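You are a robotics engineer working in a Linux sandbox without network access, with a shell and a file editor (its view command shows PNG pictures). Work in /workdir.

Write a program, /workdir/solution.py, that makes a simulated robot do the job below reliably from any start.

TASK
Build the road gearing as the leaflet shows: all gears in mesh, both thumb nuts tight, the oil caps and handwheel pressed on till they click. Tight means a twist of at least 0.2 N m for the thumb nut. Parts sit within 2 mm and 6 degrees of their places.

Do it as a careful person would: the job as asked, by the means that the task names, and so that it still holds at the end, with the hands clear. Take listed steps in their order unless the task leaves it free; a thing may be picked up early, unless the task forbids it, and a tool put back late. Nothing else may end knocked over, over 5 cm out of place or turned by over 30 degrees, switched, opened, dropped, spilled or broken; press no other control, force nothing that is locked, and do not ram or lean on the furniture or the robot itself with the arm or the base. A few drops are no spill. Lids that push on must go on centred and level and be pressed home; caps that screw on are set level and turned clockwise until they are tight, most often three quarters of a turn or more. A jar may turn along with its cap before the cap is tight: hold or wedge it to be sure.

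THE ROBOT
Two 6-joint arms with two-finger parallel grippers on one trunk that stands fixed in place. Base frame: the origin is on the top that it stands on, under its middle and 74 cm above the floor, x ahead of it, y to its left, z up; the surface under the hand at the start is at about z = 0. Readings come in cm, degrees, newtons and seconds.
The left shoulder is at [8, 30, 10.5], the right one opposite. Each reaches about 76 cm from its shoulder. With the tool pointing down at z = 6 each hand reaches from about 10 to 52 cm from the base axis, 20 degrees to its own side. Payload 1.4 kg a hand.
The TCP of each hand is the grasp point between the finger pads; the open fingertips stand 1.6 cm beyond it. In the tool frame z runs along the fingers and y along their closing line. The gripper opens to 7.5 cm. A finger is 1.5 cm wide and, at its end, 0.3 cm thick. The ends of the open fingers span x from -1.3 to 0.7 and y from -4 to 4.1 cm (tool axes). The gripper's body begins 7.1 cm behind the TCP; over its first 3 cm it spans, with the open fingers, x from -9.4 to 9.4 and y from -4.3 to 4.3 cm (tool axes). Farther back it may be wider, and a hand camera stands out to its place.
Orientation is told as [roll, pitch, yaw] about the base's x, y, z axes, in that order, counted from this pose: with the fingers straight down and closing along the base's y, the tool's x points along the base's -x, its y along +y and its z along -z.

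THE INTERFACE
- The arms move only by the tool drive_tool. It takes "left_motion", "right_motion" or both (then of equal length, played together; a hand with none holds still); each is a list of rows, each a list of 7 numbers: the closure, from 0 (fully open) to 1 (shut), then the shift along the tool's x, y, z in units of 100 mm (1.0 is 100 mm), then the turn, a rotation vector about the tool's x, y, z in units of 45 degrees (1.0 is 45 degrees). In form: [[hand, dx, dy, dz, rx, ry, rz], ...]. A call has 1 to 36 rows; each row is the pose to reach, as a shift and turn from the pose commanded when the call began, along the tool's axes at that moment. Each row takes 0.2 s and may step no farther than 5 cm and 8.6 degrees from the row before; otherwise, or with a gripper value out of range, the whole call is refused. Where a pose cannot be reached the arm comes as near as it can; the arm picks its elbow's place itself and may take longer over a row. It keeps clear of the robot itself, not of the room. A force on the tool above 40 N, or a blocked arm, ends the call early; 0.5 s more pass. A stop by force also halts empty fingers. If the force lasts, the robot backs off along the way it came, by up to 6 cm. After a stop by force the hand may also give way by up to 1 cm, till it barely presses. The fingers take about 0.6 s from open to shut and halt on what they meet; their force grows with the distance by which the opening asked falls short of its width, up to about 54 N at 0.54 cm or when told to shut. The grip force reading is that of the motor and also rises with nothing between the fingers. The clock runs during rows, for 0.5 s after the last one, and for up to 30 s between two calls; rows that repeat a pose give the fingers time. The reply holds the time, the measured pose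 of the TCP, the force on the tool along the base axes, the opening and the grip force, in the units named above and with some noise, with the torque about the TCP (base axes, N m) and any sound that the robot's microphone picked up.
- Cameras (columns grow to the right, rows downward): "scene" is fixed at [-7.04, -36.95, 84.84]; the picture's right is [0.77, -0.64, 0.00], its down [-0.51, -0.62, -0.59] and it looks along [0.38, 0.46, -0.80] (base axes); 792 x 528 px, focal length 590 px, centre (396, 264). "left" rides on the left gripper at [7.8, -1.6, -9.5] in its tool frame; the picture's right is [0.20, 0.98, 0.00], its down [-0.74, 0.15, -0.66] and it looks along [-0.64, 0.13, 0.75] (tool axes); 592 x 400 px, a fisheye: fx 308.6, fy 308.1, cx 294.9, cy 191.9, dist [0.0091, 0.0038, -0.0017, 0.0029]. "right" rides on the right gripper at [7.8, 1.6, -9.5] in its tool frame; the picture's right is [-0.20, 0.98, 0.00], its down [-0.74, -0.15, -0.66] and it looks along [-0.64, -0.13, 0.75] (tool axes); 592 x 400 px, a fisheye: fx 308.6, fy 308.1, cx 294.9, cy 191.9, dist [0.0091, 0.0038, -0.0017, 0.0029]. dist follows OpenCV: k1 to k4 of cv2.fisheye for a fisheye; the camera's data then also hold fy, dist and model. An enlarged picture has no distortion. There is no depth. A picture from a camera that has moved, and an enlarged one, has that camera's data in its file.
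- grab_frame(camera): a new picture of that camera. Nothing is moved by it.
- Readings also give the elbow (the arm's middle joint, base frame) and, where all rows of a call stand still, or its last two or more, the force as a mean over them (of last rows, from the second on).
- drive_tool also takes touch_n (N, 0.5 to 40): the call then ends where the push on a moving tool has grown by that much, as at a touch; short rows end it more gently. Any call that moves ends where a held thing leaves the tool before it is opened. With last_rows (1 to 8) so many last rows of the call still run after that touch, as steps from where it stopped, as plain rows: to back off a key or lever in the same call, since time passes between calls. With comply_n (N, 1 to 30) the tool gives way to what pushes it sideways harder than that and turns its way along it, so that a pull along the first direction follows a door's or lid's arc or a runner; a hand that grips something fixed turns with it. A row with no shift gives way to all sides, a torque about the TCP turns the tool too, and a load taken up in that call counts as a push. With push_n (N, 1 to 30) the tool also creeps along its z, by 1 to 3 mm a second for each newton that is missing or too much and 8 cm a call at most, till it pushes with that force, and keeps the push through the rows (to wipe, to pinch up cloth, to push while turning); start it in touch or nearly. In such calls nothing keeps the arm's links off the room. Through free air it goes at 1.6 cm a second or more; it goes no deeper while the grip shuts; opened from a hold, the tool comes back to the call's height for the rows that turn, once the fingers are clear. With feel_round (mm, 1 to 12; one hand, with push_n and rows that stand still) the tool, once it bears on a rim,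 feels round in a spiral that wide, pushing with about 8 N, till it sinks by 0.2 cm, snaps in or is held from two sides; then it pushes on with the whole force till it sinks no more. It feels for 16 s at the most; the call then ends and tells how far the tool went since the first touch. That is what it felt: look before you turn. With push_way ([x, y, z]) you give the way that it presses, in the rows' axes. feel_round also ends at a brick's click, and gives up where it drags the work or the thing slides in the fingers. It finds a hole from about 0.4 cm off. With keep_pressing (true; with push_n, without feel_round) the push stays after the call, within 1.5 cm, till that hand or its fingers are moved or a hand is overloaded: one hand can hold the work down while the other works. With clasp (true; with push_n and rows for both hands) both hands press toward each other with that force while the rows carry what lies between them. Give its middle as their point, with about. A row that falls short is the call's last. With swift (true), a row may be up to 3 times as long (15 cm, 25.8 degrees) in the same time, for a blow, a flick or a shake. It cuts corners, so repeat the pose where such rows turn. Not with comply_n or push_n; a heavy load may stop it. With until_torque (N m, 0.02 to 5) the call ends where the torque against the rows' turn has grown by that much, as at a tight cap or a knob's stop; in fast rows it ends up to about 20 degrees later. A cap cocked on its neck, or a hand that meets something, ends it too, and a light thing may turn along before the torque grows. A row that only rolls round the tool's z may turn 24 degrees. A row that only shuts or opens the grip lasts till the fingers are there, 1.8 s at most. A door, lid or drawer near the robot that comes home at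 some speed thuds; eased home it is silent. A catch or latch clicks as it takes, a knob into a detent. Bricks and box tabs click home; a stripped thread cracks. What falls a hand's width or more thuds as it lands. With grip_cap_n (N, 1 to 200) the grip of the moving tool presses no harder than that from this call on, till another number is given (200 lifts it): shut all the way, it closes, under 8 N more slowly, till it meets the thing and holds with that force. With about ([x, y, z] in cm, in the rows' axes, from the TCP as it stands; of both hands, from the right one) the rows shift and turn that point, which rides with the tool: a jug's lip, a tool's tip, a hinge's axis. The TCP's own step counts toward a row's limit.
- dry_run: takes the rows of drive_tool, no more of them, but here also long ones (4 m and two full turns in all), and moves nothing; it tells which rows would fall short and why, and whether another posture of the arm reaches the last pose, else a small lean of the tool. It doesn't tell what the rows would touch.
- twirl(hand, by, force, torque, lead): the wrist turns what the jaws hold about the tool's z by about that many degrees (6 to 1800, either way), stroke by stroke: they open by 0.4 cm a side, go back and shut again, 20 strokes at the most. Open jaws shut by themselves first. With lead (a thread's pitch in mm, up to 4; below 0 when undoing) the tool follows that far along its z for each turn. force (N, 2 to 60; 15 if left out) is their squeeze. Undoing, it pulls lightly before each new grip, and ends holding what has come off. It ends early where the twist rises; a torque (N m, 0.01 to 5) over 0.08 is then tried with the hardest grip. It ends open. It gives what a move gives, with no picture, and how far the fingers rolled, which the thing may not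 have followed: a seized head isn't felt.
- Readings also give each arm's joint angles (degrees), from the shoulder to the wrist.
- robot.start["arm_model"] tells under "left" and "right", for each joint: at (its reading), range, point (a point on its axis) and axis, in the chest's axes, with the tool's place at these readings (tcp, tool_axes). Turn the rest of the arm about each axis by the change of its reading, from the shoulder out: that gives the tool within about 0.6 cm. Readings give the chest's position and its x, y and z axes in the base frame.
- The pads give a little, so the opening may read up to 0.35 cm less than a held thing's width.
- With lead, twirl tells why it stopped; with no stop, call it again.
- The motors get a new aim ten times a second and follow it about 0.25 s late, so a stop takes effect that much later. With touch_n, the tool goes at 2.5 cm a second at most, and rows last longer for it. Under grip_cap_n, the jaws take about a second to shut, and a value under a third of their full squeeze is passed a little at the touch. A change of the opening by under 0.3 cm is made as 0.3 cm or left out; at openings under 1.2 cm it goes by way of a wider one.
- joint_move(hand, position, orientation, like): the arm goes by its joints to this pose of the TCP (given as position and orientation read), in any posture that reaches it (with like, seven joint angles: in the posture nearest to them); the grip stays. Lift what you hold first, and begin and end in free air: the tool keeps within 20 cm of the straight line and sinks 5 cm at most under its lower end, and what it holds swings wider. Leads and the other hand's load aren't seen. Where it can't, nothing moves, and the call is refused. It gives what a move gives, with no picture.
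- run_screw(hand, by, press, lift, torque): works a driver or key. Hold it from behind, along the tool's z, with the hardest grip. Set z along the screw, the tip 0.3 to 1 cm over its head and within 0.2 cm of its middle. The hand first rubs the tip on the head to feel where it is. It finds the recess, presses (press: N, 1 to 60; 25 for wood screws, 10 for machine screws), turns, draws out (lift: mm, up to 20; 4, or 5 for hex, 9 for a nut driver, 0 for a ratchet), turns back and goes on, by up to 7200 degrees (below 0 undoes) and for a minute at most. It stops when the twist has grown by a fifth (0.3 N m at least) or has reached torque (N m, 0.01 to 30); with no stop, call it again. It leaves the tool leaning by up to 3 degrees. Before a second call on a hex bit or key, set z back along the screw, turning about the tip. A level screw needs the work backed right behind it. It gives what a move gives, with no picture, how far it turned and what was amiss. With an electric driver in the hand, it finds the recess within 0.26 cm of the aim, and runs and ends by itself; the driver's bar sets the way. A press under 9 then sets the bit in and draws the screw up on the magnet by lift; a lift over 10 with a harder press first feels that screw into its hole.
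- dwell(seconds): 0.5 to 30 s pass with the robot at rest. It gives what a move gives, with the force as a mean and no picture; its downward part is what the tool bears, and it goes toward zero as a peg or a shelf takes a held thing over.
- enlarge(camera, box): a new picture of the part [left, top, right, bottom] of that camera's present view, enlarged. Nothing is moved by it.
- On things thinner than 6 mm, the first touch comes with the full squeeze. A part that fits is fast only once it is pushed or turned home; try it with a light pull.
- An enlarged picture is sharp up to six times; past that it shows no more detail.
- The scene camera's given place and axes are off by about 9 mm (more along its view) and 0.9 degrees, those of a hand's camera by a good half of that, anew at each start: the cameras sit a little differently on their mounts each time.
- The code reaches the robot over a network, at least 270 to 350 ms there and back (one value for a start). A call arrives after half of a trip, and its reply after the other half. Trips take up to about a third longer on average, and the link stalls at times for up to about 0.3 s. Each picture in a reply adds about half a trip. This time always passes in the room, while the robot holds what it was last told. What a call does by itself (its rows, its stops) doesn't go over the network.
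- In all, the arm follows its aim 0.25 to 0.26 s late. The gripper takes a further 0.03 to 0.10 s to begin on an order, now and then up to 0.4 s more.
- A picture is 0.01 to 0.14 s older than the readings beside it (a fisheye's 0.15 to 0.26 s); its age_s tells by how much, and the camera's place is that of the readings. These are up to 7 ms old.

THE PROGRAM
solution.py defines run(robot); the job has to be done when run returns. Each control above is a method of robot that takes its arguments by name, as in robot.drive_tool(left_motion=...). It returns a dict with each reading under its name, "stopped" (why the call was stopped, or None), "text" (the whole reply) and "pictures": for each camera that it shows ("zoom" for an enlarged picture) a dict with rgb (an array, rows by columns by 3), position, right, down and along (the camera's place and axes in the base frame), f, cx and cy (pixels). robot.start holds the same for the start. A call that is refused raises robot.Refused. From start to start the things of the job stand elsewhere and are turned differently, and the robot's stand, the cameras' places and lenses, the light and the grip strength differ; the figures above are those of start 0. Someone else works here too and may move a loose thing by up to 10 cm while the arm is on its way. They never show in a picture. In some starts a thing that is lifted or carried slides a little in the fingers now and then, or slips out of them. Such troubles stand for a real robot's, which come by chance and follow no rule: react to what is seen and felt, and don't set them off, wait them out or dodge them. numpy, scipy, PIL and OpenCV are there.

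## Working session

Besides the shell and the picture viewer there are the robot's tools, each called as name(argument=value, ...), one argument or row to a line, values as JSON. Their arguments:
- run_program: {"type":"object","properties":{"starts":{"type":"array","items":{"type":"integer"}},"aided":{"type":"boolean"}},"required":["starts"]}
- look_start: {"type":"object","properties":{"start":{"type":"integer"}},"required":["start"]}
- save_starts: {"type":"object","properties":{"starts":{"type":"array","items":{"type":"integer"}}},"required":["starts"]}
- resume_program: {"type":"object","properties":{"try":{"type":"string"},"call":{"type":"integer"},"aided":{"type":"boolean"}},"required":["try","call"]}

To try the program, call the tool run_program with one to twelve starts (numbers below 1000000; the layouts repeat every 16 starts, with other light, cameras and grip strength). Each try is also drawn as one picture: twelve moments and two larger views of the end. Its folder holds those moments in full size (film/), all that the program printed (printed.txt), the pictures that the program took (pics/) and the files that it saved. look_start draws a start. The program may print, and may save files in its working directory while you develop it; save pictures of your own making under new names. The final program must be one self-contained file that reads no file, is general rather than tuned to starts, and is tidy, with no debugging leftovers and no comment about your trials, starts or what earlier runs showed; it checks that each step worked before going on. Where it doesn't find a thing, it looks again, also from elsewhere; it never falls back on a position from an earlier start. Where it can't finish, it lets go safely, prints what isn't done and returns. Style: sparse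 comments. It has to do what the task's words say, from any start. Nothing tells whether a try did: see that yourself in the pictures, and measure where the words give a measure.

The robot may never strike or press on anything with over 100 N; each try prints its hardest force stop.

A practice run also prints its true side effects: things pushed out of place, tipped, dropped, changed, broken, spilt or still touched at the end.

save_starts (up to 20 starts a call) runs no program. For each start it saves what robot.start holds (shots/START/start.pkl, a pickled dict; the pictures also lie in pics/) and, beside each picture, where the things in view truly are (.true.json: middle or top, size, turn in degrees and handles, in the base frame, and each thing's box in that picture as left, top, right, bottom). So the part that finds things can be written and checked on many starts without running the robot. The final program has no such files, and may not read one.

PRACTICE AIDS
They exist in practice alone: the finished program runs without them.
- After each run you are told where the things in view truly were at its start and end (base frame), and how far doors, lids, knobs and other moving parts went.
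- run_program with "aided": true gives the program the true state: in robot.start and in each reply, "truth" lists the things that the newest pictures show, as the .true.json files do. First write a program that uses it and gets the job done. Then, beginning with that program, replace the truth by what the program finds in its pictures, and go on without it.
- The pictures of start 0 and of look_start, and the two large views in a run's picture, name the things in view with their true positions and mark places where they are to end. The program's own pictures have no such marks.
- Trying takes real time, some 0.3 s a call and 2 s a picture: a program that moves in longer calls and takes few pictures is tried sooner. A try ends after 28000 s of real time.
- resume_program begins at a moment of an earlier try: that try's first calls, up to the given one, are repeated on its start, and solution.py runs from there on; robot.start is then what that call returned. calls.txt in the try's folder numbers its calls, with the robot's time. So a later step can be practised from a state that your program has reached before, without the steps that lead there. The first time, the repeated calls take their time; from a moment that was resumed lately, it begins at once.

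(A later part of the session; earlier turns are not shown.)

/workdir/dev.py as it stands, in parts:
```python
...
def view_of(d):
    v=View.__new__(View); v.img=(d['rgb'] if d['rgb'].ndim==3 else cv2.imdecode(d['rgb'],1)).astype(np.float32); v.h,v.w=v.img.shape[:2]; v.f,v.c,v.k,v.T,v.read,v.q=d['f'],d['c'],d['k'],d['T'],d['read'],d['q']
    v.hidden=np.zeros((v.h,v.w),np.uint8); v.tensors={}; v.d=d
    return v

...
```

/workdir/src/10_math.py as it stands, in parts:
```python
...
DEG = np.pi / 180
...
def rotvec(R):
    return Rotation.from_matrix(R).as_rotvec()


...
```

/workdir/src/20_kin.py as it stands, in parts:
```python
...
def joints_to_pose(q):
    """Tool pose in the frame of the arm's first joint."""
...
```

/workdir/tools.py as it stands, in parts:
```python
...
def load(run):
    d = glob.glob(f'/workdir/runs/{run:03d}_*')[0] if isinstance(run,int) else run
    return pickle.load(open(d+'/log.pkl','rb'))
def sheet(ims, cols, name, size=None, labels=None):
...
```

```bash
cd /workdir && cat exp/m2.py exp/mock.py exp/t1.py exp/lay.py dev.py tools.py mk py show
```

```text
def setup(robot):
    job = Hands(robot); L, R = job.arms
    y0 = max(t['centre'][1] for t in robot.start['truth'] if t['name'] == 'pillar') + 21.95
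    for A in (L, R):
        A.station = pose(p=[-25.5, -y0, 0])
    leaf = Solid([slab([0, 0, 0], [1, 21, 16])]).at(pose(spin(EY, 35 * DEG), [24.5, 0.6, 0]) @ pose(p=[0.8, 0, 15]))
    job.fixtures = TABLE + BED + leaf + Solid([slab([10, -25.4, 1], [12, 6.6, 1]), slab([11, 0, 0.6], [0.8, 11, 0.6]), slab([11, 10.3, 0.6], [1.7, 0.7, 0.6]), slab([11, -10.3, 0.6], [1.7, 0.7, 0.6]),
        drum(5.8, 0, 9, -25.5, -y0), slab([10, 75 - y0, 7], [40, 20, 7]), slab([10, -75 - y0, 7], [40, 20, 7])] + [drum(4.5, 0, 12, -19.5, s * 30 - y0) for s in (1, -1)])
    for A in (L, R):
        A.travel([A.inverse(tool_pose([6.5, (30 if A is L else -30) - y0, 14], 0, -5 * DEG)), job.home(A)])
    r = robot.grab_frame(camera='scene'); seen = []
    for t in robot.start['truth'] + r['truth']:
        k = KINDS_BY_NAME[t['name']]; c = np.add(t['centre'], [-25.5, -y0, 0])
        if any(n == k.name and norm(c - d) < 0.7 for n, d in seen): continue
        seen.append((k.name, c))
        if k is BRIDGE: T = pose(spin(EZ, (t['yaw'] + 90) * DEG), [c[0], c[1], t['foot_top_z'][0]])
        elif t['tilt'] > 20: T = pose(spin(EZ, t['yaw'] * DEG) @ spin(EY, t['tilt'] * DEG), c) @ pose(p=-k.middle)
        else: T = pose(p=[c[0], c[1], t['foot_top_z'][0]])
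        job.parts.append(Part(k, T))
    log([(p.kind.name, p.centre.round(1).tolist()) for p in job.parts])
    rng = np.random.default_rng(2)
    for A in (L, R):
        views = []; solid = job.solid()
        for _ in range(3000):
            if len(views) == 7: break
            T = tool_pose([rng.uniform(-13, 8), rng.uniform(-22, 22), rng.uniform(13.5, 20)], rng.uniform(-np.pi, np.pi), rng.uniform(-35, 35) * DEG)
            q = A.inverse(T)
            if A.slack(q) < 3 * DEG or room(A, q[None], solid, 7.5)[0] < 2.5 or self_room(A, q[None])[0] < 4: continue
            v = A.first; v.T = T @ A.mount()
            uv = v.project(grid([-4, 4], [-14, 0, 14], [2.3]))
            if not (v.inside(uv, 15) & (uv[:, 1] < 230)).sum() >= 5: continue
            job.park(job.other(A))
            stops = find_route(A, q, solid + arm_solid(job.other(A)), 3.0)
            if stops is None: continue
            A.travel(stops); views.append(job.sight(A))
        assert len(views) == 7; log('fingers', A.sight_fingers(views).support); A.calibrate()
    job.seats = [Seat(PINION, BUSH_Y[0], 2.05, 3.6)] + [Seat(AXLE, y, 2.0, 3.6) for y in BUSH_Y[1:]]
    job.seats += [Seat(SHORT, BUSH_Y[2], 3.6, 8.5), Seat(TALL, BUSH_Y[3], 3.6, 8.5), Seat(DOUBLE, BUSH_Y[1], 3.6, 8.5), Seat(DOUBLE, BUSH_Y[2], 4.6, 8.5), Seat(FINAL, BUSH_Y[3], 5.6, 8.5)]
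    job.seats += [Seat(PILLAR, y, 2.6, STUD_TOP) for y in STUD_Y] + [Seat(BRIDGE, 0, 7.8, 10.15)]
    job.phase = 0
    return job

def spots(job, part):
    P = grid(np.arange(-20, 22, 3.), np.arange(-24, 25, 3.), [1.0]); s = Solid(job.solid(part).slabs[1:])
    free = s.distance(P, 9) - part.kind.radius
    P = P[free > 3]; return P[np.argsort(norm(P[:, :2] - [0, 0]) - free[free > 3].clip(0, 5))] * [1, 1, 0]


def state(arm, tag, seat):
    log('  ', tag, 'foot', (arm.T @ arm.hold)[:3, 3] - [0, seat.y, 0], 'F', arm.get('contact_force'), 'M', arm.get('moment'), 'gap', arm.gap, (arm.reply['stopped'] or '')[:90], 't', arm.reply['t'])

def bring(job, seat):
    loose = [p for p in job.parts if p.kind is seat.kind and p.seat is None]
    plans = [p for p in (job.plan(p, seat.T, seat.entry - seat.z + 1.5, seat) for p in loose) if p]
    if not plans: log('no plan', seat.kind.name, [p.centre for p in loose]); return None, None
    plan = min(plans, key=lambda p: p.cost); arm, part, kind = plan.arm, plan.part, seat.kind
    log('MOUNT', kind.name, seat.y, arm.name, 'cost', plan.cost, 'G', plan.G[:3, 3], 'pitch', np.arctan2(-plan.G[0, 2], -plan.G[2, 2]) / DEG, 't', job.robot.t)
    job.fetch(plan)
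    up = seat.entry - seat.z
    job.go(arm, arm.inverse(shifted(plan.place, (up + 1.5) * EZ)))
    job.sight(arm); job.study_hold(arm)
    T = job.aimed(arm, seat.T, plan.place)
    arm.settle(shifted(T, (up + 0.5) * EZ), arm.hold[:3, 3]); state(arm, 'hover', seat)
    return plan, T

def leave(job, plan, seat):
    arm, part = plan.arm, plan.part
    part.T = pose(p=[0, seat.y, (arm.T @ arm.hold)[2, 3]]); part.seat = seat
    arm.grip(plan.width + 0.9); arm.load = None
    arm.move(shifted(arm.T, hover_lift(part.kind, part.T, arm.T, 2.5) * EZ), free=False); job.sight(arm)
    fit = job.look_at(arm, part, [0.2, 0.2, 0.8, 0, 0, 0], [0.05, 0.05, 0.5, 0.05, 0.05, 0.001]); part.T = fit.T
    log('  placed', fit.T[:3, 3] - [0, seat.y, 0], 'axis', fit.T[:3, 2] / DEG, fit.score)

def nut(job, seat):
    plan, T = bring(job, seat); arm, part = plan.arm, plan.part
    for dz in (0, -0.3, -0.6, -0.9):
        arm.move(shifted(T, (seat.entry - seat.z + dz) * EZ), pace=0.4, free=False, rest=2); state(arm, f'down {dz}', seat)
    z = (arm.T @ arm.hold)[2, 3]; solid = job.solid(part)
    def at(a, z): return pose(spin(EZ, a), [0, seat.y, z]) @ inv(pose(p=seat.T[:3, 3])) @ T
    A = np.arange(-180, 181, 5) * DEG; P = np.array([at(a, z) for a in A])
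    ok = reach_costs(arm, P, solid, np.full(len(P), 3.6), (0.0,)) < np.inf
    lo = hi = 36
    while lo > 0 and ok[lo - 1]: lo -= 1
    while hi < 72 and ok[hi + 1]: hi += 1
    log('  range', A[lo] / DEG, A[hi] / DEG); a = 0; total = 0; tight = 0
    for k in range(24):
        S = np.linspace(a, A[lo], int((a - A[lo]) / (2 * DEG)) + 2)
        st = arm.trace([at(s, z - 0.3 + 0.125 * (s - a) / 2 / np.pi) for s in S], pace=2, free=False, until_torque=0.3, rest=2)
        b = wrap(heading((arm.T @ inv(at(a, z)))[:3, 0]) + 2) - 2; total += b; a += b
        z = (arm.T @ arm.hold)[2, 3]; state(arm, f'stroke {k} total {total / DEG:.0f}', seat)
        if st: tight += 1
        if tight == 2: break
        arm.grip(3.5); arm.load = None; part.T = pose(p=[0, seat.y, z])
        fit = job.look_at(arm, part, [0.1, 0.1, 0.4, 0, 0, 0], [0.1, 0.1, 0.5, 0.03, 0.03, 0.001], 3); log('     seen', fit.T[:3, 3] - [0, seat.y, 0], fit.T[:3, 2] / DEG)
        z = fit.T[2, 3]
        arm.trace([at(s, z) for s in np.linspace(a, A[hi], int((A[hi] - a) / (2 * DEG)) + 2)], pace=2); a = A[hi]
        arm.grip(0, 30); arm.load = part
    leave(job, plan, seat)

def press(job, seat):
    plan, T = bring(job, seat)
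    if not plan: return
    arm = plan.arm; arm.grip(0, 200); up = seat.entry - seat.z
    for dz in np.arange(0, -4.6, -0.5):
        arm.move(shifted(T, (up + dz) * EZ), pace=0.4, free=False, rest=2); state(arm, f'down {dz}', seat)
        if 'click' in arm.reply['text'] or arm.reply['stopped'] or arm.get('contact_force')[2] > 30: break
    log(arm.reply['text'][:400]); v = arm.zoom(seat.T[:3, 3], 4); note('pressed', arm, v)
    arm.move(arm.T, free=False); state(arm, 'eased', seat)
    leave(job, plan, seat)

def run(robot):
    robot = Counted(robot)
    try:
        job = restore(robot, '/workdir/runs/012_start3/state_11.pkl')
        for a in job.arms: a.reply = robot.start; job.park(a)
        y0 = -job.arms[0].station[1, 3]
        for t in robot.grab_frame(camera='scene')['truth']:
            k = KINDS_BY_NAME.get(t['name']); c = np.add(t['centre'], [-25.5, -y0, 0])
            if k in (WHEEL, CAP) and not any(p.kind is k and norm(p.centre - c) < 1 for p in job.parts):
                job.parts.append(Part(k, pose(spin(EZ, t['yaw'] * DEG) @ spin(EY, t['tilt'] * DEG), c) @ pose(p=-k.middle)))
        for y in STUD_Y: nut(job, Seat(NUT, y, 8.6, STUD_TOP))
        checkpoint(job, 'nuts')
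        press(job, Seat(WHEEL, BUSH_Y[0], 8.7, 10.2))
        for y in BUSH_Y[1:]:
            try: press(job, Seat(CAP, y, 8.68, 9.28))
            except Trouble as e: log('trouble', e)
        job.park(job.arms[0]); job.park(job.arms[1])
    except Exception: log(traceback.format_exc())
    save()
# kinematic stand-in for the robot: follows commands exactly, no contacts, blank pictures
import pickle, json, numpy as np, sys, os
from lay import things
def make(G, s):
    pose,inv,twist,DEG=G['pose'],G['inv'],G['twist'],G['DEG']; Rot=G['Rotation']
    class Mock:
        class Refused(Exception): pass
        def __init__(self):
            self.start=pickle.load(open(f'/workdir/shots/{s}/start.pkl','rb')); self.start['truth']=things(s)
            self.r={k:v for k,v in self.start.items() if k not in('pictures','arm_model')}; self.T={}; self.lens={}; self.width={}
            for h in ('left','right'):
                self.T[h]=pose(Rot.from_euler('xyz',self.r[h+'_orientation'],degrees=True).as_matrix()@G['DOWN'],self.r[h+'_position'])
                self.lens[h]=inv(self.T[h])@G['View'](self.start['pictures'][h]).read
        def reply(self):
            for h,T in self.T.items():
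                self.r[h+'_position']=T[:3,3].tolist(); self.r[h+'_orientation']=Rot.from_matrix(T[:3,:3]@G['DOWN']).as_euler('xyz',degrees=True).tolist()
            return dict(self.r,text='',stopped=None)
        def drive_tool(self,**k):
            for h in self.T:
                rows=k.get(h+'_motion')
                if rows:
                    rows=np.array(rows); assert 1<=len(rows)<=36 and np.isfinite(rows).all() and 0<=rows[:,0].min() and rows[:,0].max()<=1
                    P=np.concatenate([np.eye(4)[None],twist(rows[:,1:]*[10,10,10,45*DEG,45*DEG,45*DEG])]); d=G['untwist'](inv(P[:-1])@P[1:])
                    if G['norm'](d[:,:3]).max()>5 or G['norm'](d[:,3:]).max()>8.6*DEG: raise self.Refused(f'step too long {d}')
                    self.T[h]=self.T[h]@P[-1]; self.r[h+'_finger_gap']=max(7.5*(1-rows[-1,0]),self.width.get(h,0)); self.r['t']+=.2*len(rows)+.9
            return self.reply()
        def dry_run(self,**k): return dict(text='every row is in reach')
        def grab_frame(self,camera):
            p=dict(self.start['pictures'][camera]); self.r['t']+=.5
            if camera!='scene':
                C=self.T[camera]@self.lens[camera]; p.update(position=C[:3,3],right=C[:3,0],down=C[:3,1],along=C[:3,2])
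            return dict(self.reply(),pictures={camera:p})
        def enlarge(self,camera,box):
            r=self.grab_frame(camera); r['pictures']={'zoom':r['pictures'][camera]}; return r
    return Mock()
import sys,os; from mock import make
os.makedirs('/tmp/mk',exist_ok=True); os.chdir('/tmp/mk')
G={'__name__':'__main__'}; G=globals(); exec(compile(open('/workdir/solution.py').read(),'/workdir/solution.py','exec'),G)
LIMIT[0]=200
def locate(view,kind,T,*a,**k): return Fit(T,None,1,100,.6)
def tooth_phase(*a): return 0,1
Arm.localise=lambda *a:True; Arm.sight_fingers=lambda *a:Fit(0,0,1,1); Arm.calibrate=lambda *a:None
def note(*a): pass
def checkpoint(*a): pass
_f=Hands.fetch
def fetch(self,plan): self.robot.r.width[plan.arm.name]=plan.width-.1; _f(self,plan); self.robot.r.width[plan.arm.name]=0
Hands.fetch=fetch
for s in map(int,sys.argv[1:]):
    open('log.txt','w').close(); t=time.time(); run(make(G,s)); print('== start',s,round(time.time()-t)); os.system("grep -E -A12 'Traceback|WATCHDOG' log.txt; grep -E 'MOUNT|RELAY' log.txt")
import json
def things(s):
    T={}
    for c in ('scene','left','right'):
        for t in json.load(open(f'/workdir/shots/{s}/pics/000_{c}.true.json'))['things']: T[(t['name'],tuple(t['centre']))]=t
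    return list(T.values())
if __name__=='__main__':
    names=set()
    for s in range(16):
        L=things(s); names|={t['name'] for t in L}
        print(s,'; '.join(f"{t['name'][:6]}({t['centre'][0]:.0f},{t['centre'][1]:.0f})"+(f"t{t['tilt']}" if t.get('tilt') and t['name']!='oil cap' else '') for t in L if t['name'] not in('stub axle','pillar')))
    print(names)
    print([t for t in things(0) if t['name'] not in ('stub axle','pillar','oil cap','double gear')])
import glob as _g, pickle, time
for _f in sorted(_g.glob('/workdir/src/[0-9]*.py')): exec(compile(open(_f).read(),_f,'exec'))
from tools import *
np.set_printoptions(precision=2, suppress=True, linewidth=170)
def read_pose(r,h):
    a=np.radians(r[h+'_orientation']); return pose(spin(EZ,a[2])@spin(EY,a[1])@spin(EX,a[0])@DOWN,r[h+'_position'])
def overlay(v, items, z=1):
    im=np.ascontiguousarray(np.clip(v.img,0,255).astype(np.uint8))
    if z!=1: im=cv2.resize(im,None,fx=z,fy=z,interpolation=cv2.INTER_CUBIC)
    for k,X in enumerate(items):
        col=[(0,255,255),(255,0,255),(0,255,0),(255,255,0)][k%4]
        for u in v.project(X):
            if abs(u).max()<5000: cv2.circle(im,tuple(int(x) for x in ((u+.5)*z-.5)*8),7,col,-1,cv2.LINE_AA,3)
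    return im
def view_of(d):
    v=View.__new__(View); v.img=(d['rgb'] if d['rgb'].ndim==3 else cv2.imdecode(d['rgb'],1)).astype(np.float32); v.h,v.w=v.img.shape[:2]; v.f,v.c,v.k,v.T,v.read,v.q=d['f'],d['c'],d['k'],d['T'],d['read'],d['q']
    v.hidden=np.zeros((v.h,v.w),np.uint8); v.tensors={}; v.d=d
    return v

KINDS_BY_NAME = {k.name: k for k in (AXLE, PINION, SHORT, TALL, DOUBLE, FINAL, PILLAR, NUT, CAP, WHEEL, BRIDGE)}
def log(*a): print(*[np.round(x, 2).tolist() if isinstance(x, (np.ndarray, float, np.floating)) else x for x in a])
def note(*a): pass
def show(run, ids, name='a', cols=4, size=440):
    L=load(run); ims=[]
    for i in ids:
        d=L[i]; v=view_of(d); items=[]
        if d.get('fit') is not None: items=[apply(d['fit'],outline_of(KINDS_BY_NAME[d['kind']],v)(d['fit']).X)]
        im=overlay(v,items); ims.append(cv2.resize(im,(size,int(size*v.h/v.w)),interpolation=cv2.INTER_AREA))
    sheet(ims,cols,name,None,[f"{i} {L[i]['tag']} {L[i].get('score') or 0:.2f}" for i in ids])
import pickle, cv2, numpy as np, glob
def load(run):
    d = glob.glob(f'/workdir/runs/{run:03d}_*')[0] if isinstance(run,int) else run
    return pickle.load(open(d+'/log.pkl','rb'))
def sheet(ims, cols, name, size=None, labels=None):
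    if size: ims=[cv2.resize(i,size,interpolation=cv2.INTER_AREA) for i in ims]
    h=max(i.shape[0] for i in ims); w=max(i.shape[1] for i in ims)
    rows=(len(ims)+cols-1)//cols
    out=np.zeros((rows*h,cols*w,3),np.uint8)
    for k,i in enumerate(ims):
        y,x=k//cols*h,k%cols*w
        out[y:y+i.shape[0],x:x+i.shape[1]]=i
        if labels is not None: cv2.putText(out,str(labels[k]),(x+4,y+16),0,.5,(255,255,0),1,cv2.LINE_AA)
    cv2.imwrite(f'/workdir/v/{name}.png',out[...,::-1])
#!/bin/bash
cd /workdir; cat src/[0-9]*.py exp/devlib.py "$@" > solution.py; python3 -m py_compile solution.py
#!/bin/bash
cd /workdir; PYTHONPATH=$PYTHONPATH:/workdir:/workdir/exp OMP_NUM_THREADS=1 OPENBLAS_NUM_THREADS=1 python3 "$@"
#!/bin/bash
# ./show RUNDIR "1 2 3" [cols] [size]
cd /workdir; ./py -c "
from dev import *
show('/workdir/runs/$1',[int(x) for x in '$2'.split()],'a',${3:-4},${4:-440})"
```

View /workdir/start0/pics/000_scene.png

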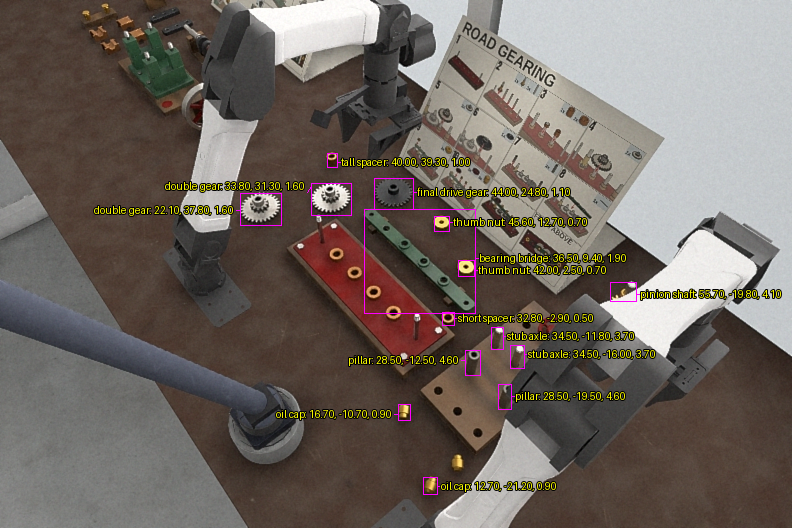

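```bash
cd /workdir && ls runs && cat runs/013_start3/log.txt | cut -c1-200 | tail -90
```

```text
002_start0
003_start0
004_start0
005_start0
006_start0
007_start0
007_start4
007_start5
007_start7
008_start0
008_start3
008_start8
009_start0
009_start2
009_start4
009_start9
010_start0
010_start5
011_start13
011_start2
011_start3
011_start7
012_start13
012_start2
012_start3
012_start7
013_start3
right_position: [25.74, 16.71, 11.8]
right_orientation: [4.6, -25.6, 54
   #37 pressed  
   eased foot [0.21, 0.29, 9.45] F [-0.5, -1.3, -0.7] M [-0.02, 0.03, -0.01] gap 4.65  t 1142.8
  sight False [0.0, 0.0, 0.0] [0.0, 0.0, 0.0]
   #38 sight  
   #39 look handwheel 0.61
  placed [0.09, 0.16, 9.5] axis [0.15, -0.28, 57.29] 0.61
MOUNT oil cap 3.04 right cost 4.68 G [-1.38, 0.0, 1.56] pitch -78.0 t 1146.2
   #40 look oil cap 0.27
   #41 look oil cap 0.56
trouble other way round
MOUNT oil cap -2.05 right cost 5.2 G [-1.38, 0.0, 1.56] pitch -78.0 t 1152.1
   #42 look oil cap 0.48
   #43 look oil cap 0.37
  descent None miss [-0.05, 0.11, 0.04] F [0.0, 0.7, 0.1]
  gap 1.58 of 1.7 force 26.7 [0.6, 0.2, 0.7]
  lift None 1.58 [0.1, -0.2, -1.3]
  sight False [0.0, 0.0, 0.0] [0.0, 0.0, 0.0]
   #44 sight  
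   #45 hold oil cap 0.52
  hold change [0.11, 0.01, 0.13] foot [0.1, 0.02, 0.17] tilt [-0.04, -2.07, 0.2] score 0.52
   hover foot [-0.05, -0.06, 9.62] F [0.4, 0.7, -0.4] M [-0.01, 0.0, -0.03] gap 1.55  t 1182.4
   down 0.0 foot [-0.02, -0.01, 9.36] F [-0.5, -0.3, -0.7] M [-0.02, 0.01, -0.01] gap 1.55  t 1185.3
   down -0.5 foot [0.09, 0.16, 9.17] F [-1.2, -0.8, 1.4] M [-0.02, 0.0, 0.02] gap 1.55  t 1186.9
   down -1.0 foot [0.12, 0.18, 9.15] F [-1.0, -1.9, 2.0] M [-0.02, -0.01, -0.04] gap 1.55  t 1189.1
   down -1.5 foot [0.11, 0.19, 9.12] F [-4.6, -3.2, 4.4] M [-0.05, 0.0, -0.06] gap 1.55  t 1191.6
   down -2.0 foot [0.13, 0.22, 9.11] F [-5.6, -3.5, 5.3] M [-0.1, 0.0, -0.07] gap 1.55  t 1194.6
   down -2.5 foot [0.16, 0.24, 9.07] F [-6.6, -6.3, 5.9] M [-0.04, 0.03, 0.03] gap 1.55  t 1197.8
   down -3.0 foot [0.25, 0.34, 9.08] F [-7.7, -6.8, 7.8] M [-0.08, -0.02, -0.03] gap 1.55  t 1201.6
   down -3.5 foot [0.28, 0.39, 9.09] F [-8.4, -8.3, 9.1] M [-0.05, -0.03, -0.1] gap 1.55  t 1205.9
   down -4.0 foot [0.47, 0.52, 9.14] F [-8.1, -8.6, 8.3] M [-0.07, -0.06, -0.05] gap 1.55  t 1210.7
   down -4.5 foot [1.01, 1.42, 9.16] F [0.4, -0.2, 5.5] M [0.03, -0.08, -0.03] gap 1.55  t 1216.1
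t: 1216.1
left_position: [36.37, 42.39, 33.84]
left_orientation: [1.4, -51.8, 21.0]
left_contact_force: [0.0, -0.7, 0.6]
left_mean force: [-0.28, 0.04, -0.01]
left_moment: [-0.01, -0.03, -0.01]
left_finger_gap: 3.6
left_finger_force: 0.1
left_joint angles: [-21.7, -11.1, 0.0, 76.3, 63.0, 90.8, -0.5]
left_elbow: [3.1, 28.91, 36.41]
right_position: [26.05, 7.82, 10.34]
right_orientation: [50.1, -76.
   #46 pressed  
   eased foot [1.12, 1.42, 9.31] F [0.1, 0.7, -0.8] M [0.03, -0.01, -0.01] gap 1.55  t 1218.9
  sight False [0.0, 0.0, 0.0] [0.0, 0.0, 0.0]
   #47 sight  
   #48 look oil cap 0.12
  placed [-0.02, 0.25, 8.8] axis [-1.34, -0.06, 57.28] 0.12
MOUNT oil cap -7.15 right cost 5.33 G [1.16, 0.0, 2.07] pitch 54.0 t 1222.1
   #49 look oil cap 0.64
   #50 look oil cap 0.62
  descent None miss [0.06, 0.14, 0.13] F [-1.2, -0.6, 0.1]
  gap 1.58 of 1.7 force 27.3 [0.8, 0.6, 0.5]
  lift None 1.58 [-0.6, -0.3, -1.0]
  sight True [-0.11, -0.0, 0.14] [0.11, 0.11, 0.25]
   #51 sight  
   #52 hold oil cap 0.63
  hold change [-0.04, -0.02, 0.2] foot [-0.1, -0.01, 0.1] tilt [-0.25, -5.95, -0.34] score 0.63
   hover foot [-0.07, 0.0, 9.77] F [-0.4, 2.0, 0.1] M [-0.02, -0.01, -0.07] gap 1.58  t 1250.5
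   down 0.0 foot [0.1, -0.14, 9.14] F [-0.2, 0.0, -0.4] M [-0.01, 0.0, 0.02] gap 1.55  t 1253.9
   down -0.5 foot [-0.01, 0.03, 8.76] F [-0.6, 0.2, -0.6] M [0.0, 0.03, -0.01] gap 1.55  t 1255.6
   down -1.0 foot [0.17, 0.09, 8.51] F [-0.9, 0.6, 0.2] M [0.01, -0.03, -0.02] gap 1.55  t 1257.2
   down -1.5 foot [0.13, 0.16, 8.49] F [0.4, 0.7, 2.4] M [0.02, 0.01, 0.01] gap 1.55  t 1259.2
   down -2.0 foot [0.26, 0.13, 8.46] F [-0.3, 1.2, 2.6] M [-0.06, 0.01, 0.0] gap 1.55  t 1261.5
   down -2.5 foot [0.31, 0.15, 8.44] F [-0.5, -0.1, 4.1] M [-0.06, 0.0, 0.0] gap 1.55  t 1264.3
   down -3.0 foot [0.38, 0.17, 8.38] F [-2.2, -0.4, 5.4] M [-0.06, -0.04, -0.01] gap 1.55  t 1267.5
   down -3.5 foot [0.39, 0.13, 8.33] F [-2.1, -1.3, 6.9] M [-0.03, 0.05, -0.05] gap 1.55  t 1271.1
   down -4.0 foot [0.4, 0.12, 8.29] F [-4.1, -2.0, 7.3] M [-0.04, 0.08, -0.06] gap 1.55  t 1275.2
   down -4.5 foot [0.47, 0.13, 8.28] F [-4.4, -0.8, 8.6] M [-0.04, 0.05, -0.04] gap 1.55  t 1279.6
t: 1279.6
left_position: [36.37, 42.39, 33.85]
left_orientation: [1.4, -51.9, 21.0]
left_contact_force: [1.3, -0.3, -0.1]
left_mean force: [0.25, -0.07, 0.25]
left_moment: [0.01, 0.0, -0.03]
left_finger_gap: 3.6
left_finger_force: 0.0
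left_joint angles: [-21.7, -11.2, 0.0, 76.3, 63.0, 90.8, -0.4]
left_elbow: [3.1, 28.8, 36.41]
right_position: [25.47, 1.12, 10.39]
right_orientation: [-6.3, 63.8, 15
   #53 pressed  
   eased foot [0.54, 0.18, 8.64] F [0.4, -1.7, -0.7] M [0.0, -0.04, 0.06] gap 1.55  t 1282.1
  sight False [-0.11, -0.0, 0.14] [0.11, 0.11, 0.25]
   #54 sight  
   #55 look oil cap 0.51
  placed [-0.03, 0.19, 7.9] axis [-3.85, -1.55, 57.15] 0.51
```

```bash
cd /workdir && cat exp/e5.py | head -60; ls runs/013_start3; head -c 1500 runs/013_start3/calls.txt; echo; tail -5 runs/013_start3/calls.txt | cut -c1-600
```

```text
def run(robot):
    L, R = Arm(robot, 'left'), Arm(robot, 'right')
    y0 = max(t['centre'][1] for t in robot.start['truth'] if t['name'] == 'pillar') + 21.95
    rng = np.random.default_rng(2)
    pts = np.array([[0, 0, 1.6], [0, 4, 1.6], [0, -4, 1.6], [9.5, 0, -9.5], [-9, 4, -7], [-9, -4, -7]])
    def safe(A, q):
        P = apply(A.forward(joint_path([A.q, q])), pts)
        return A.slack(q) > 3 * DEG and P[..., 2].min() > 11.5 and P[..., 0].max() < 23
    def rec(tag, A, **k):
        LOG.append(dict(tag=tag, h=A.name, cmd=A.read_joints(A.command), q=A.q, T=A.T, F=A.get('contact_force'), M=A.get('moment'), reply={a: b for a, b in A.reply.items() if a != 'pictures'}, err=A.error, wall=time.time(), **k))
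    def park(A):
        s = 1 if A is L else -1
        A.travel([A.inverse(tool_pose([0.5, s * 42 - y0, 16], s * 30 * DEG, -10 * DEG))])
    for A in (L, R):
        A.station = pose(p=[-25.5, -y0, 0])
        A.travel([A.inverse(tool_pose([6.5, (30 if A is L else -30) - y0, 14], 0, -5 * DEG))]); park(A)
    A = L if y0 > 2 else R
    views = []
    while len(views) < 6:
        T = tool_pose([rng.uniform(-13, 8), rng.uniform(-22, 22), rng.uniform(13.5, 20)], rng.uniform(-np.pi, np.pi), rng.uniform(-35, 35) * DEG)
        q = A.inverse(T)
        if A.slack(q) < 3 * DEG or not safe(A, q): continue
        v = A.first; v.T = T @ A.mount()
        uv = v.project(grid([-4, 4], [-14, 0, 14], [2.3]))
        if not (v.inside(uv, 15) & (uv[:, 1] < 230)).sum() >= 5: continue
        A.travel([q]); v = A.picture(); A.localise(v); views.append(v)
    log(A.sight_fingers(views).support); A.calibrate()
    s = 1 if A is L else -1
    for pitch, yaw in ((-10, -s * 10), (-35, -s * 30)):
        A.opening = 0.0
        G = tool_pose([-3.0, s * 5.5, 5.5], yaw * DEG, pitch * DEG)
        A.travel([A.inverse(shifted(G, [0, 0, 9]))]); A.travel([A.inverse(shifted(G, [0, 0, 2]))])
        def read_of(T): return A.root @ joints_to_pose(A.inverse(T @ inv(A.fix)))
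        def absolute(T):
            Rm = T[:3, :3] @ DOWN; e = Rotation.from_matrix(Rm).as_euler('xyz', degrees=True)
            A.reply = robot.joint_move(hand=A.name, position=[float(x) for x in T[:3, 3]], orientation=[float(x) for x in e]); A.command = T
        rec('before', A); absolute(read_of(shifted(G, [0, 0, 2]))); rec('joint_move', A)
        q0 = A.read_joints(A.command); d = np.zeros(6)
        for k in range(36 if pitch == -10 else 0):
            if k % 6 < 4: d = 0.6 * d + rng.normal(size=6) * 0.45 * DEG
            A.drive([A.root @ joints_to_pose(q0 + d)] * (2 if k % 12 < 6 else 5)); rec('small', A)
        A.drive([read_of(shifted(G, [0, 0, 1]))] * 2, ); v = A.picture(); A.localise(v); keep('pic', A, v)
        for dz in (0, -.5, -1, -1.5, -2, -2.5, -3, -3.5, -3.5, -2.5, -1.5, -.5, 0.5):
            st = A.drive([read_of(shifted(G, [0, 0, dz]))] * 3); rec('press', A, dz=dz)
            if dz in (-1, -3): v = A.picture(); A.localise(v, False); rec('seen', A)
            if st: break
        absolute(read_of(shifted(G, [0, 0, 2]))); rec('joint_move', A)
        for tn in (4, 10):
            A.drive([read_of(shifted(G, [0, 0, 2 - 0.25 * k])) for k in range(1, 25)], touch_n=tn); rec(f'touch{tn}', A)
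            A.drive([A.command] * 2); rec('hold', A)
            if tn == 10:
                A.drive([A.command] * 8, push_n=15); rec('push', A)
                A.drive([A.command] * 2); rec('hold', A)
            A.drive([shifted(A.command, [0, 0, k]) for k in (1, 2, 3, 3)]); rec('up', A)
            absolute(read_of(shifted(G, [0, 0, 2]))); rec('joint_move', A)
        A.travel([A.inverse(shifted(G, [0, 0, 9]))])
    save()
calls.txt
film
film.png
log.pkl
log.txt
pics
printed.txt
solution.py
state_nuts.pkl
1 3.3 s drive_tool
2 6.7 s drive_tool
3 7.1 s grab_frame
4 10.7 s drive_tool
5 11.0 s grab_frame
6 14.3 s drive_tool
7 14.6 s grab_frame
8 17.1 s drive_tool
9 17.4 s grab_frame
10 23.3 s drive_tool
11 24.5 s drive_tool
12 24.8 s grab_frame
13 30.7 s drive_tool
14 31.0 s grab_frame
15 34.1 s drive_tool
16 34.4 s grab_frame
17 37.6 s drive_tool
18 38.0 s grab_frame
19 42.0 s drive_tool
20 46.0 s drive_tool
21 46.4 s grab_frame
22 49.6 s drive_tool
23 50.0 s grab_frame
24 54.4 s drive_tool
25 54.7 s grab_frame
26 58.4 s drive_tool
27 58.7 s grab_frame
28 61.6 s drive_tool
29 61.9 s grab_frame
30 67.3 s drive_tool
31 67.7 s grab_frame
32 70.5 s drive_tool
33 70.8 s grab_frame
34 75.6 s drive_tool
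35 79.3 s drive_tool
36 79.6 s enlarge
37 81.2 s drive_tool
38 82.4 s drive_tool
39 84.6 s drive_tool
40 87.2 s drive_tool
41 89.2 s drive_tool
42 92.0 s drive_tool
43 92.4 s grab_frame
44 92.9 s enlarge
45 94.5 s drive_tool
46 95.7 s drive_tool
47 96.9 s drive_tool
48 99.7 s drive_tool
49 101.2 s drive_tool
50 103.2 s drive_tool
51 104.8 s drive_tool
52 105.1 s grab_frame
53 105.7 s enlarge
54 111.1 s drive_tool
55 111.4 s enlarge
56 112.9 s drive_tool
57 114.2 s drive_tool
58 116.4 s drive_tool
59 118.2 s drive_tool
60 120.2 s drive_tool
61 123.7 s drive_tool
62 124.0 s grab_frame
63 124.5 s enlarge
64 126.1 s drive_tool
65 127.3 s drive_tool
66 128.5 s drive_tool
67 131.4 s drive_tool
68 132.8 s drive_tool
69 134.8 s drive_tool
70 136.4 s drive_tool
71 136.8 s grab_frame
72 137.3 s en
568 1285.4 s drive_tool
569 1285.7 s grab_frame
570 1286.2 s enlarge
571 1292.4 s drive_tool
572 1295.4 s drive_tool
```

```bash
cd /workdir && cat > exp/k1.py <<'E'
from dev import *
def jac(q):
    T=joints_to_pose(q); J=[]
    for d in np.eye(6):
        U=joints_to_pose(q+1e-6*d); J.append(np.concatenate([(U[:3,3]-T[:3,3])/100,rotvec(U[:3,:3]@T[:3,:3].T)])/1e-6)
    return np.array(J).T
X=[];Y=[]
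for s in (0,2,4,9):
    for d in load(f'/workdir/runs/009_start{s}'):
        if d['tag']=='press':
            tau=jac(d['q']).T@np.concatenate([d['F'],d['M']]); dq=d['q']-d['cmd']
            X.append(dq);Y.append(tau)
            if s==0: print(d['dz'],d['F'],d['M'],'tau',tau,'dq',dq/DEG,'q',(d['q']/DEG).round(0))
X=np.array(X);Y=np.array(Y)
for j in range(6):
    k=(X[:,j]@Y[:,j])/(X[:,j]@X[:,j]); print(j,k,np.std(Y[:,j]-k*X[:,j]),np.abs(Y[:,j]).max())
st=pickle.load(open('/workdir/shots/0/start.pkl','rb')); print(st['arm_model']['left']['range'])
E
./py exp/k1.py
```

```text
0 [-0.8 -0.3  0.8] [0.02 0.02 0.04] tau [-0.14 -0.12 -0.05  0.12 -0.13  0.06] dq [ 0.28 -0.17 -0.17  0.18 -0.17 -0.06] q [-41. -11. 129.  51.   4.  34.]
-0.5 [0.1 0.  0.6] [0.04 0.01 0.  ] tau [ 0.02 -0.09 -0.14  0.01  0.03 -0.01] dq [ 0.23 -0.18 -0.24  0.26 -0.16 -0.01] q [-41. -11. 130.  50.   4.  34.]
-1 [ 0.  -0.4  0. ] [0.02 0.01 0.  ] tau [-0.06  0.01 -0.06 -0.04 -0.04  0.01] dq [ 0.25 -0.28 -0.21  0.28 -0.25 -0.04] q [-41. -11. 131.  48.   4.  34.]
-1.5 [1.2 1.2 3.8] [0.02 0.01 0.01] tau [ 0.39 -0.77 -0.97 -0.05  0.24 -0.04] dq [ 0.23 -0.37 -0.28  0.44 -0.33 -0.07] q [-41. -10. 131.  47.   4.  34.]
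-2 [-0.7  0.3  7.3] [0.03 0.05 0.03] tau [-0.03 -1.4  -1.55  0.15 -0.14  0.04] dq [ 0.29 -0.75 -1.09  1.63 -0.34 -0.13] q [-41. -10. 131.  47.   4.  34.]
-2.5 [ 0.3  0.  12.7] [ 0.09  0.12 -0.01] tau [ 0.04 -2.48 -3.13 -0.06 -0.15  0.01] dq [ 0.25 -1.15 -1.92  2.86 -0.33 -0.09] q [-41. -10. 132.  47.   4.  34.]
-3 [-1.6  0.9 17.4] [ 0.15  0.1  -0.02] tau [-0.13 -3.31 -3.65  0.39 -0.26 -0.03] dq [ 0.34 -1.64 -2.65  3.94 -0.37 -0.19] q [-41. -10. 132.  47.   4.  34.]
-3.5 [-3.2  1.4 21. ] [0.17 0.14 0.01] tau [-0.27 -3.91 -4.08  0.71 -0.42  0.  ] dq [ 0.18 -2.75 -3.1   4.89 -0.26 -0.13] q [-41. -11. 132.  46.   4.  34.]
-3.5 [-1.8  1.3 21.5] [0.12 0.16 0.02] tau [-0.06 -4.1  -4.58  0.41 -0.33  0.02] dq [ 0.18 -2.75 -3.1   4.89 -0.26 -0.13] q [-41. -11. 132.  46.   4.  34.]
-2.5 [-1.7  1.7 12.2] [0.09 0.09 0.01] tau [ 0.01 -2.25 -2.22  0.53 -0.13 -0.03] dq [ 0.18 -1.81 -1.53  2.39 -0.26 -0.13] q [-41. -11. 132.  46.   4.  34.]
-1.5 [-1.9  1.   1.8] [0.02 0.02 0.  ] tau [-0.14 -0.22  0.23  0.51 -0.11 -0.03] dq [ 0.22 -1.11  0.15 -0.   -0.27 -0.17] q [-41. -11. 132.  47.   4.  34.]
-0.5 [-1.1  0.3 -1. ] [0.   0.03 0.01] tau [-0.12  0.28  0.6   0.28 -0.09  0.  ] dq [ 0.25 -0.39  0.5  -0.35 -0.27 -0.11] q [-41. -11. 131.  49.   4.  34.]
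0.5 [0.4 0.2 0.1] [0.   0.03 0.  ] tau [ 0.09 -0.01 -0.05 -0.02  0.05 -0.01] dq [ 0.37 -0.    0.58 -0.33 -0.27 -0.18] q [-41. -11. 129.  51.   4.  34.]
0 [0.6 0.5 1. ] [-0.02 -0.02 -0.02] tau [ 0.15 -0.23 -0.39 -0.14  0.13 -0.04] dq [ 0.12 -0.17 -0.2   0.41 -0.16  0.25] q [-49. -36. 148.  32.  10.  18.]
-0.5 [-0.9  0.   0.9] [0.02 0.01 0.03] tau [-0.11 -0.14 -0.14  0.05 -0.08  0.04] dq [ 0.27 -0.21 -0.31  0.41 -0.31  0.1 ] q [-49. -35. 149.  30.   9.  18.]
-1 [0.2 0.6 0.4] [0.02 0.04 0.02] tau [ 0.15 -0.02 -0.02  0.07  0.1  -0.01] dq [ 0.2  -0.22 -0.24  0.49 -0.21  0.19] q [-49. -35. 150.  29.  10.  18.]
-1.5 [-2.   2.2  3.5] [ 0.   -0.01  0.01] tau [ 0.04 -0.55 -0.44  0.26  0.07 -0.03] dq [ 0.23 -0.41 -0.28  0.57 -0.26  0.16] q [-49. -35. 151.  28.   9.  18.]
-2 [-3.   2.3  7.8] [0.05 0.07 0.03] tau [-0.08 -1.3  -1.67  0.05 -0.    0.02] dq [ 0.17 -0.8  -1.25  1.94 -0.23  0.2 ] q [-49. -35. 151.  28.  10.  18.]
-2.5 [-5.2  4.5 14.1] [0.16 0.09 0.04] tau [-0.07 -2.31 -2.98  0.12  0.11 -0.05] dq [ 0.25 -1.46 -1.93  3.05 -0.25  0.17] q [-49. -35. 151.  27.  10.  18.]
-3 [-6.8  5.1 15.3] [0.12 0.12 0.04] tau [-0.23 -2.45 -2.98  0.32 -0.03 -0.  ] dq [ 0.27 -1.87 -2.63  4.27 -0.26  0.1 ] q [-49. -35. 152.  27.  10.  18.]
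-3.5 [-6.   5.5 15.5] [0.1  0.13 0.03] tau [-0.05 -2.52 -3.12  0.24  0.09 -0.03] dq [ 0.17 -2.74 -3.93  6.11 -0.28  0.26] q [-49. -35. 152.  27.  10.  18.]
-3.5 [-6.   6.4 16.1] [0.14 0.07 0.05] tau [ 0.11 -2.61 -3.16  0.31  0.27 -0.09] dq [ 0.17 -2.74 -3.93  6.11 -0.28  0.26] q [-49. -35. 152.  27.  10.  18.]
-2.5 [-3.4  2.3  6. ] [ 0.01  0.03 -0.01] tau [-0.19 -0.97 -1.04  0.23 -0.09 -0.  ] dq [ 0.16 -1.96 -2.29  3.38 -0.21  0.28] q [-49. -35. 151.  27.  10.  18.]
-1.5 [-0.5  1.  -0.5] [0.01 0.   0.02] tau [ 0.1   0.16  0.47  0.3   0.07 -0.02] dq [ 0.21 -1.21 -1.44  2.22 -0.2   0.19] q [-49. -35. 150.  29.  10.  18.]
-0.5 [-1.3 -0.6 -0.4] [0.   0.   0.01] tau [-0.29  0.1   0.25  0.13 -0.22  0.06] dq [ 0.31 -0.58 -1.48  1.95 -0.26  0.18] q [-49. -35. 148.  32.  10.  18.]
0.5 [-0.6 -0.3  0.1] [-0.01  0.    0.  ] tau [-0.14 -0.02 -0.    0.02 -0.11  0.03] dq [ 0.09 -0.48 -1.52  1.8  -0.16  0.25] q [-49. -36. 146.  34.  10.  18.]
0 27.637670442699694 0.24544668380760226 1.1080416947034741
1 79.66859456012068 0.770218550904379 5.072137233894914
2 62.710377029517716 0.7134256686993296 4.583945536930103
3 4.798636686444674 0.22818485667311897 0.9654459514177796
4 5.187648489693886 0.13191410231088804 0.42349952512567307
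5 5.572316303841654 0.046743601148114954 0.13091865876819703
[[-148.0, 173.0], [-88.0, 118.0], [0.0, 0.0], [2.0, 175.0], [-88.0, 88.0], [2.0, 178.0], [-118.0, 118.0]]
```

```bash
cd /workdir && ./py -c "
from dev import *
L=load('/workdir/runs/013_start3')
ims=[view_of(L[i]).img.astype(np.uint8) for i in (40,42,45,49,52,55,39,46)]
print([i.shape for i in ims])
sheet(ims,4,'a',(440,440))"
```

```text
[(592, 592, 3), (592, 592, 3), (592, 592, 3), (592, 592, 3), (592, 592, 3), (592, 592, 3), (592, 592, 3), (592, 592, 3)]
```

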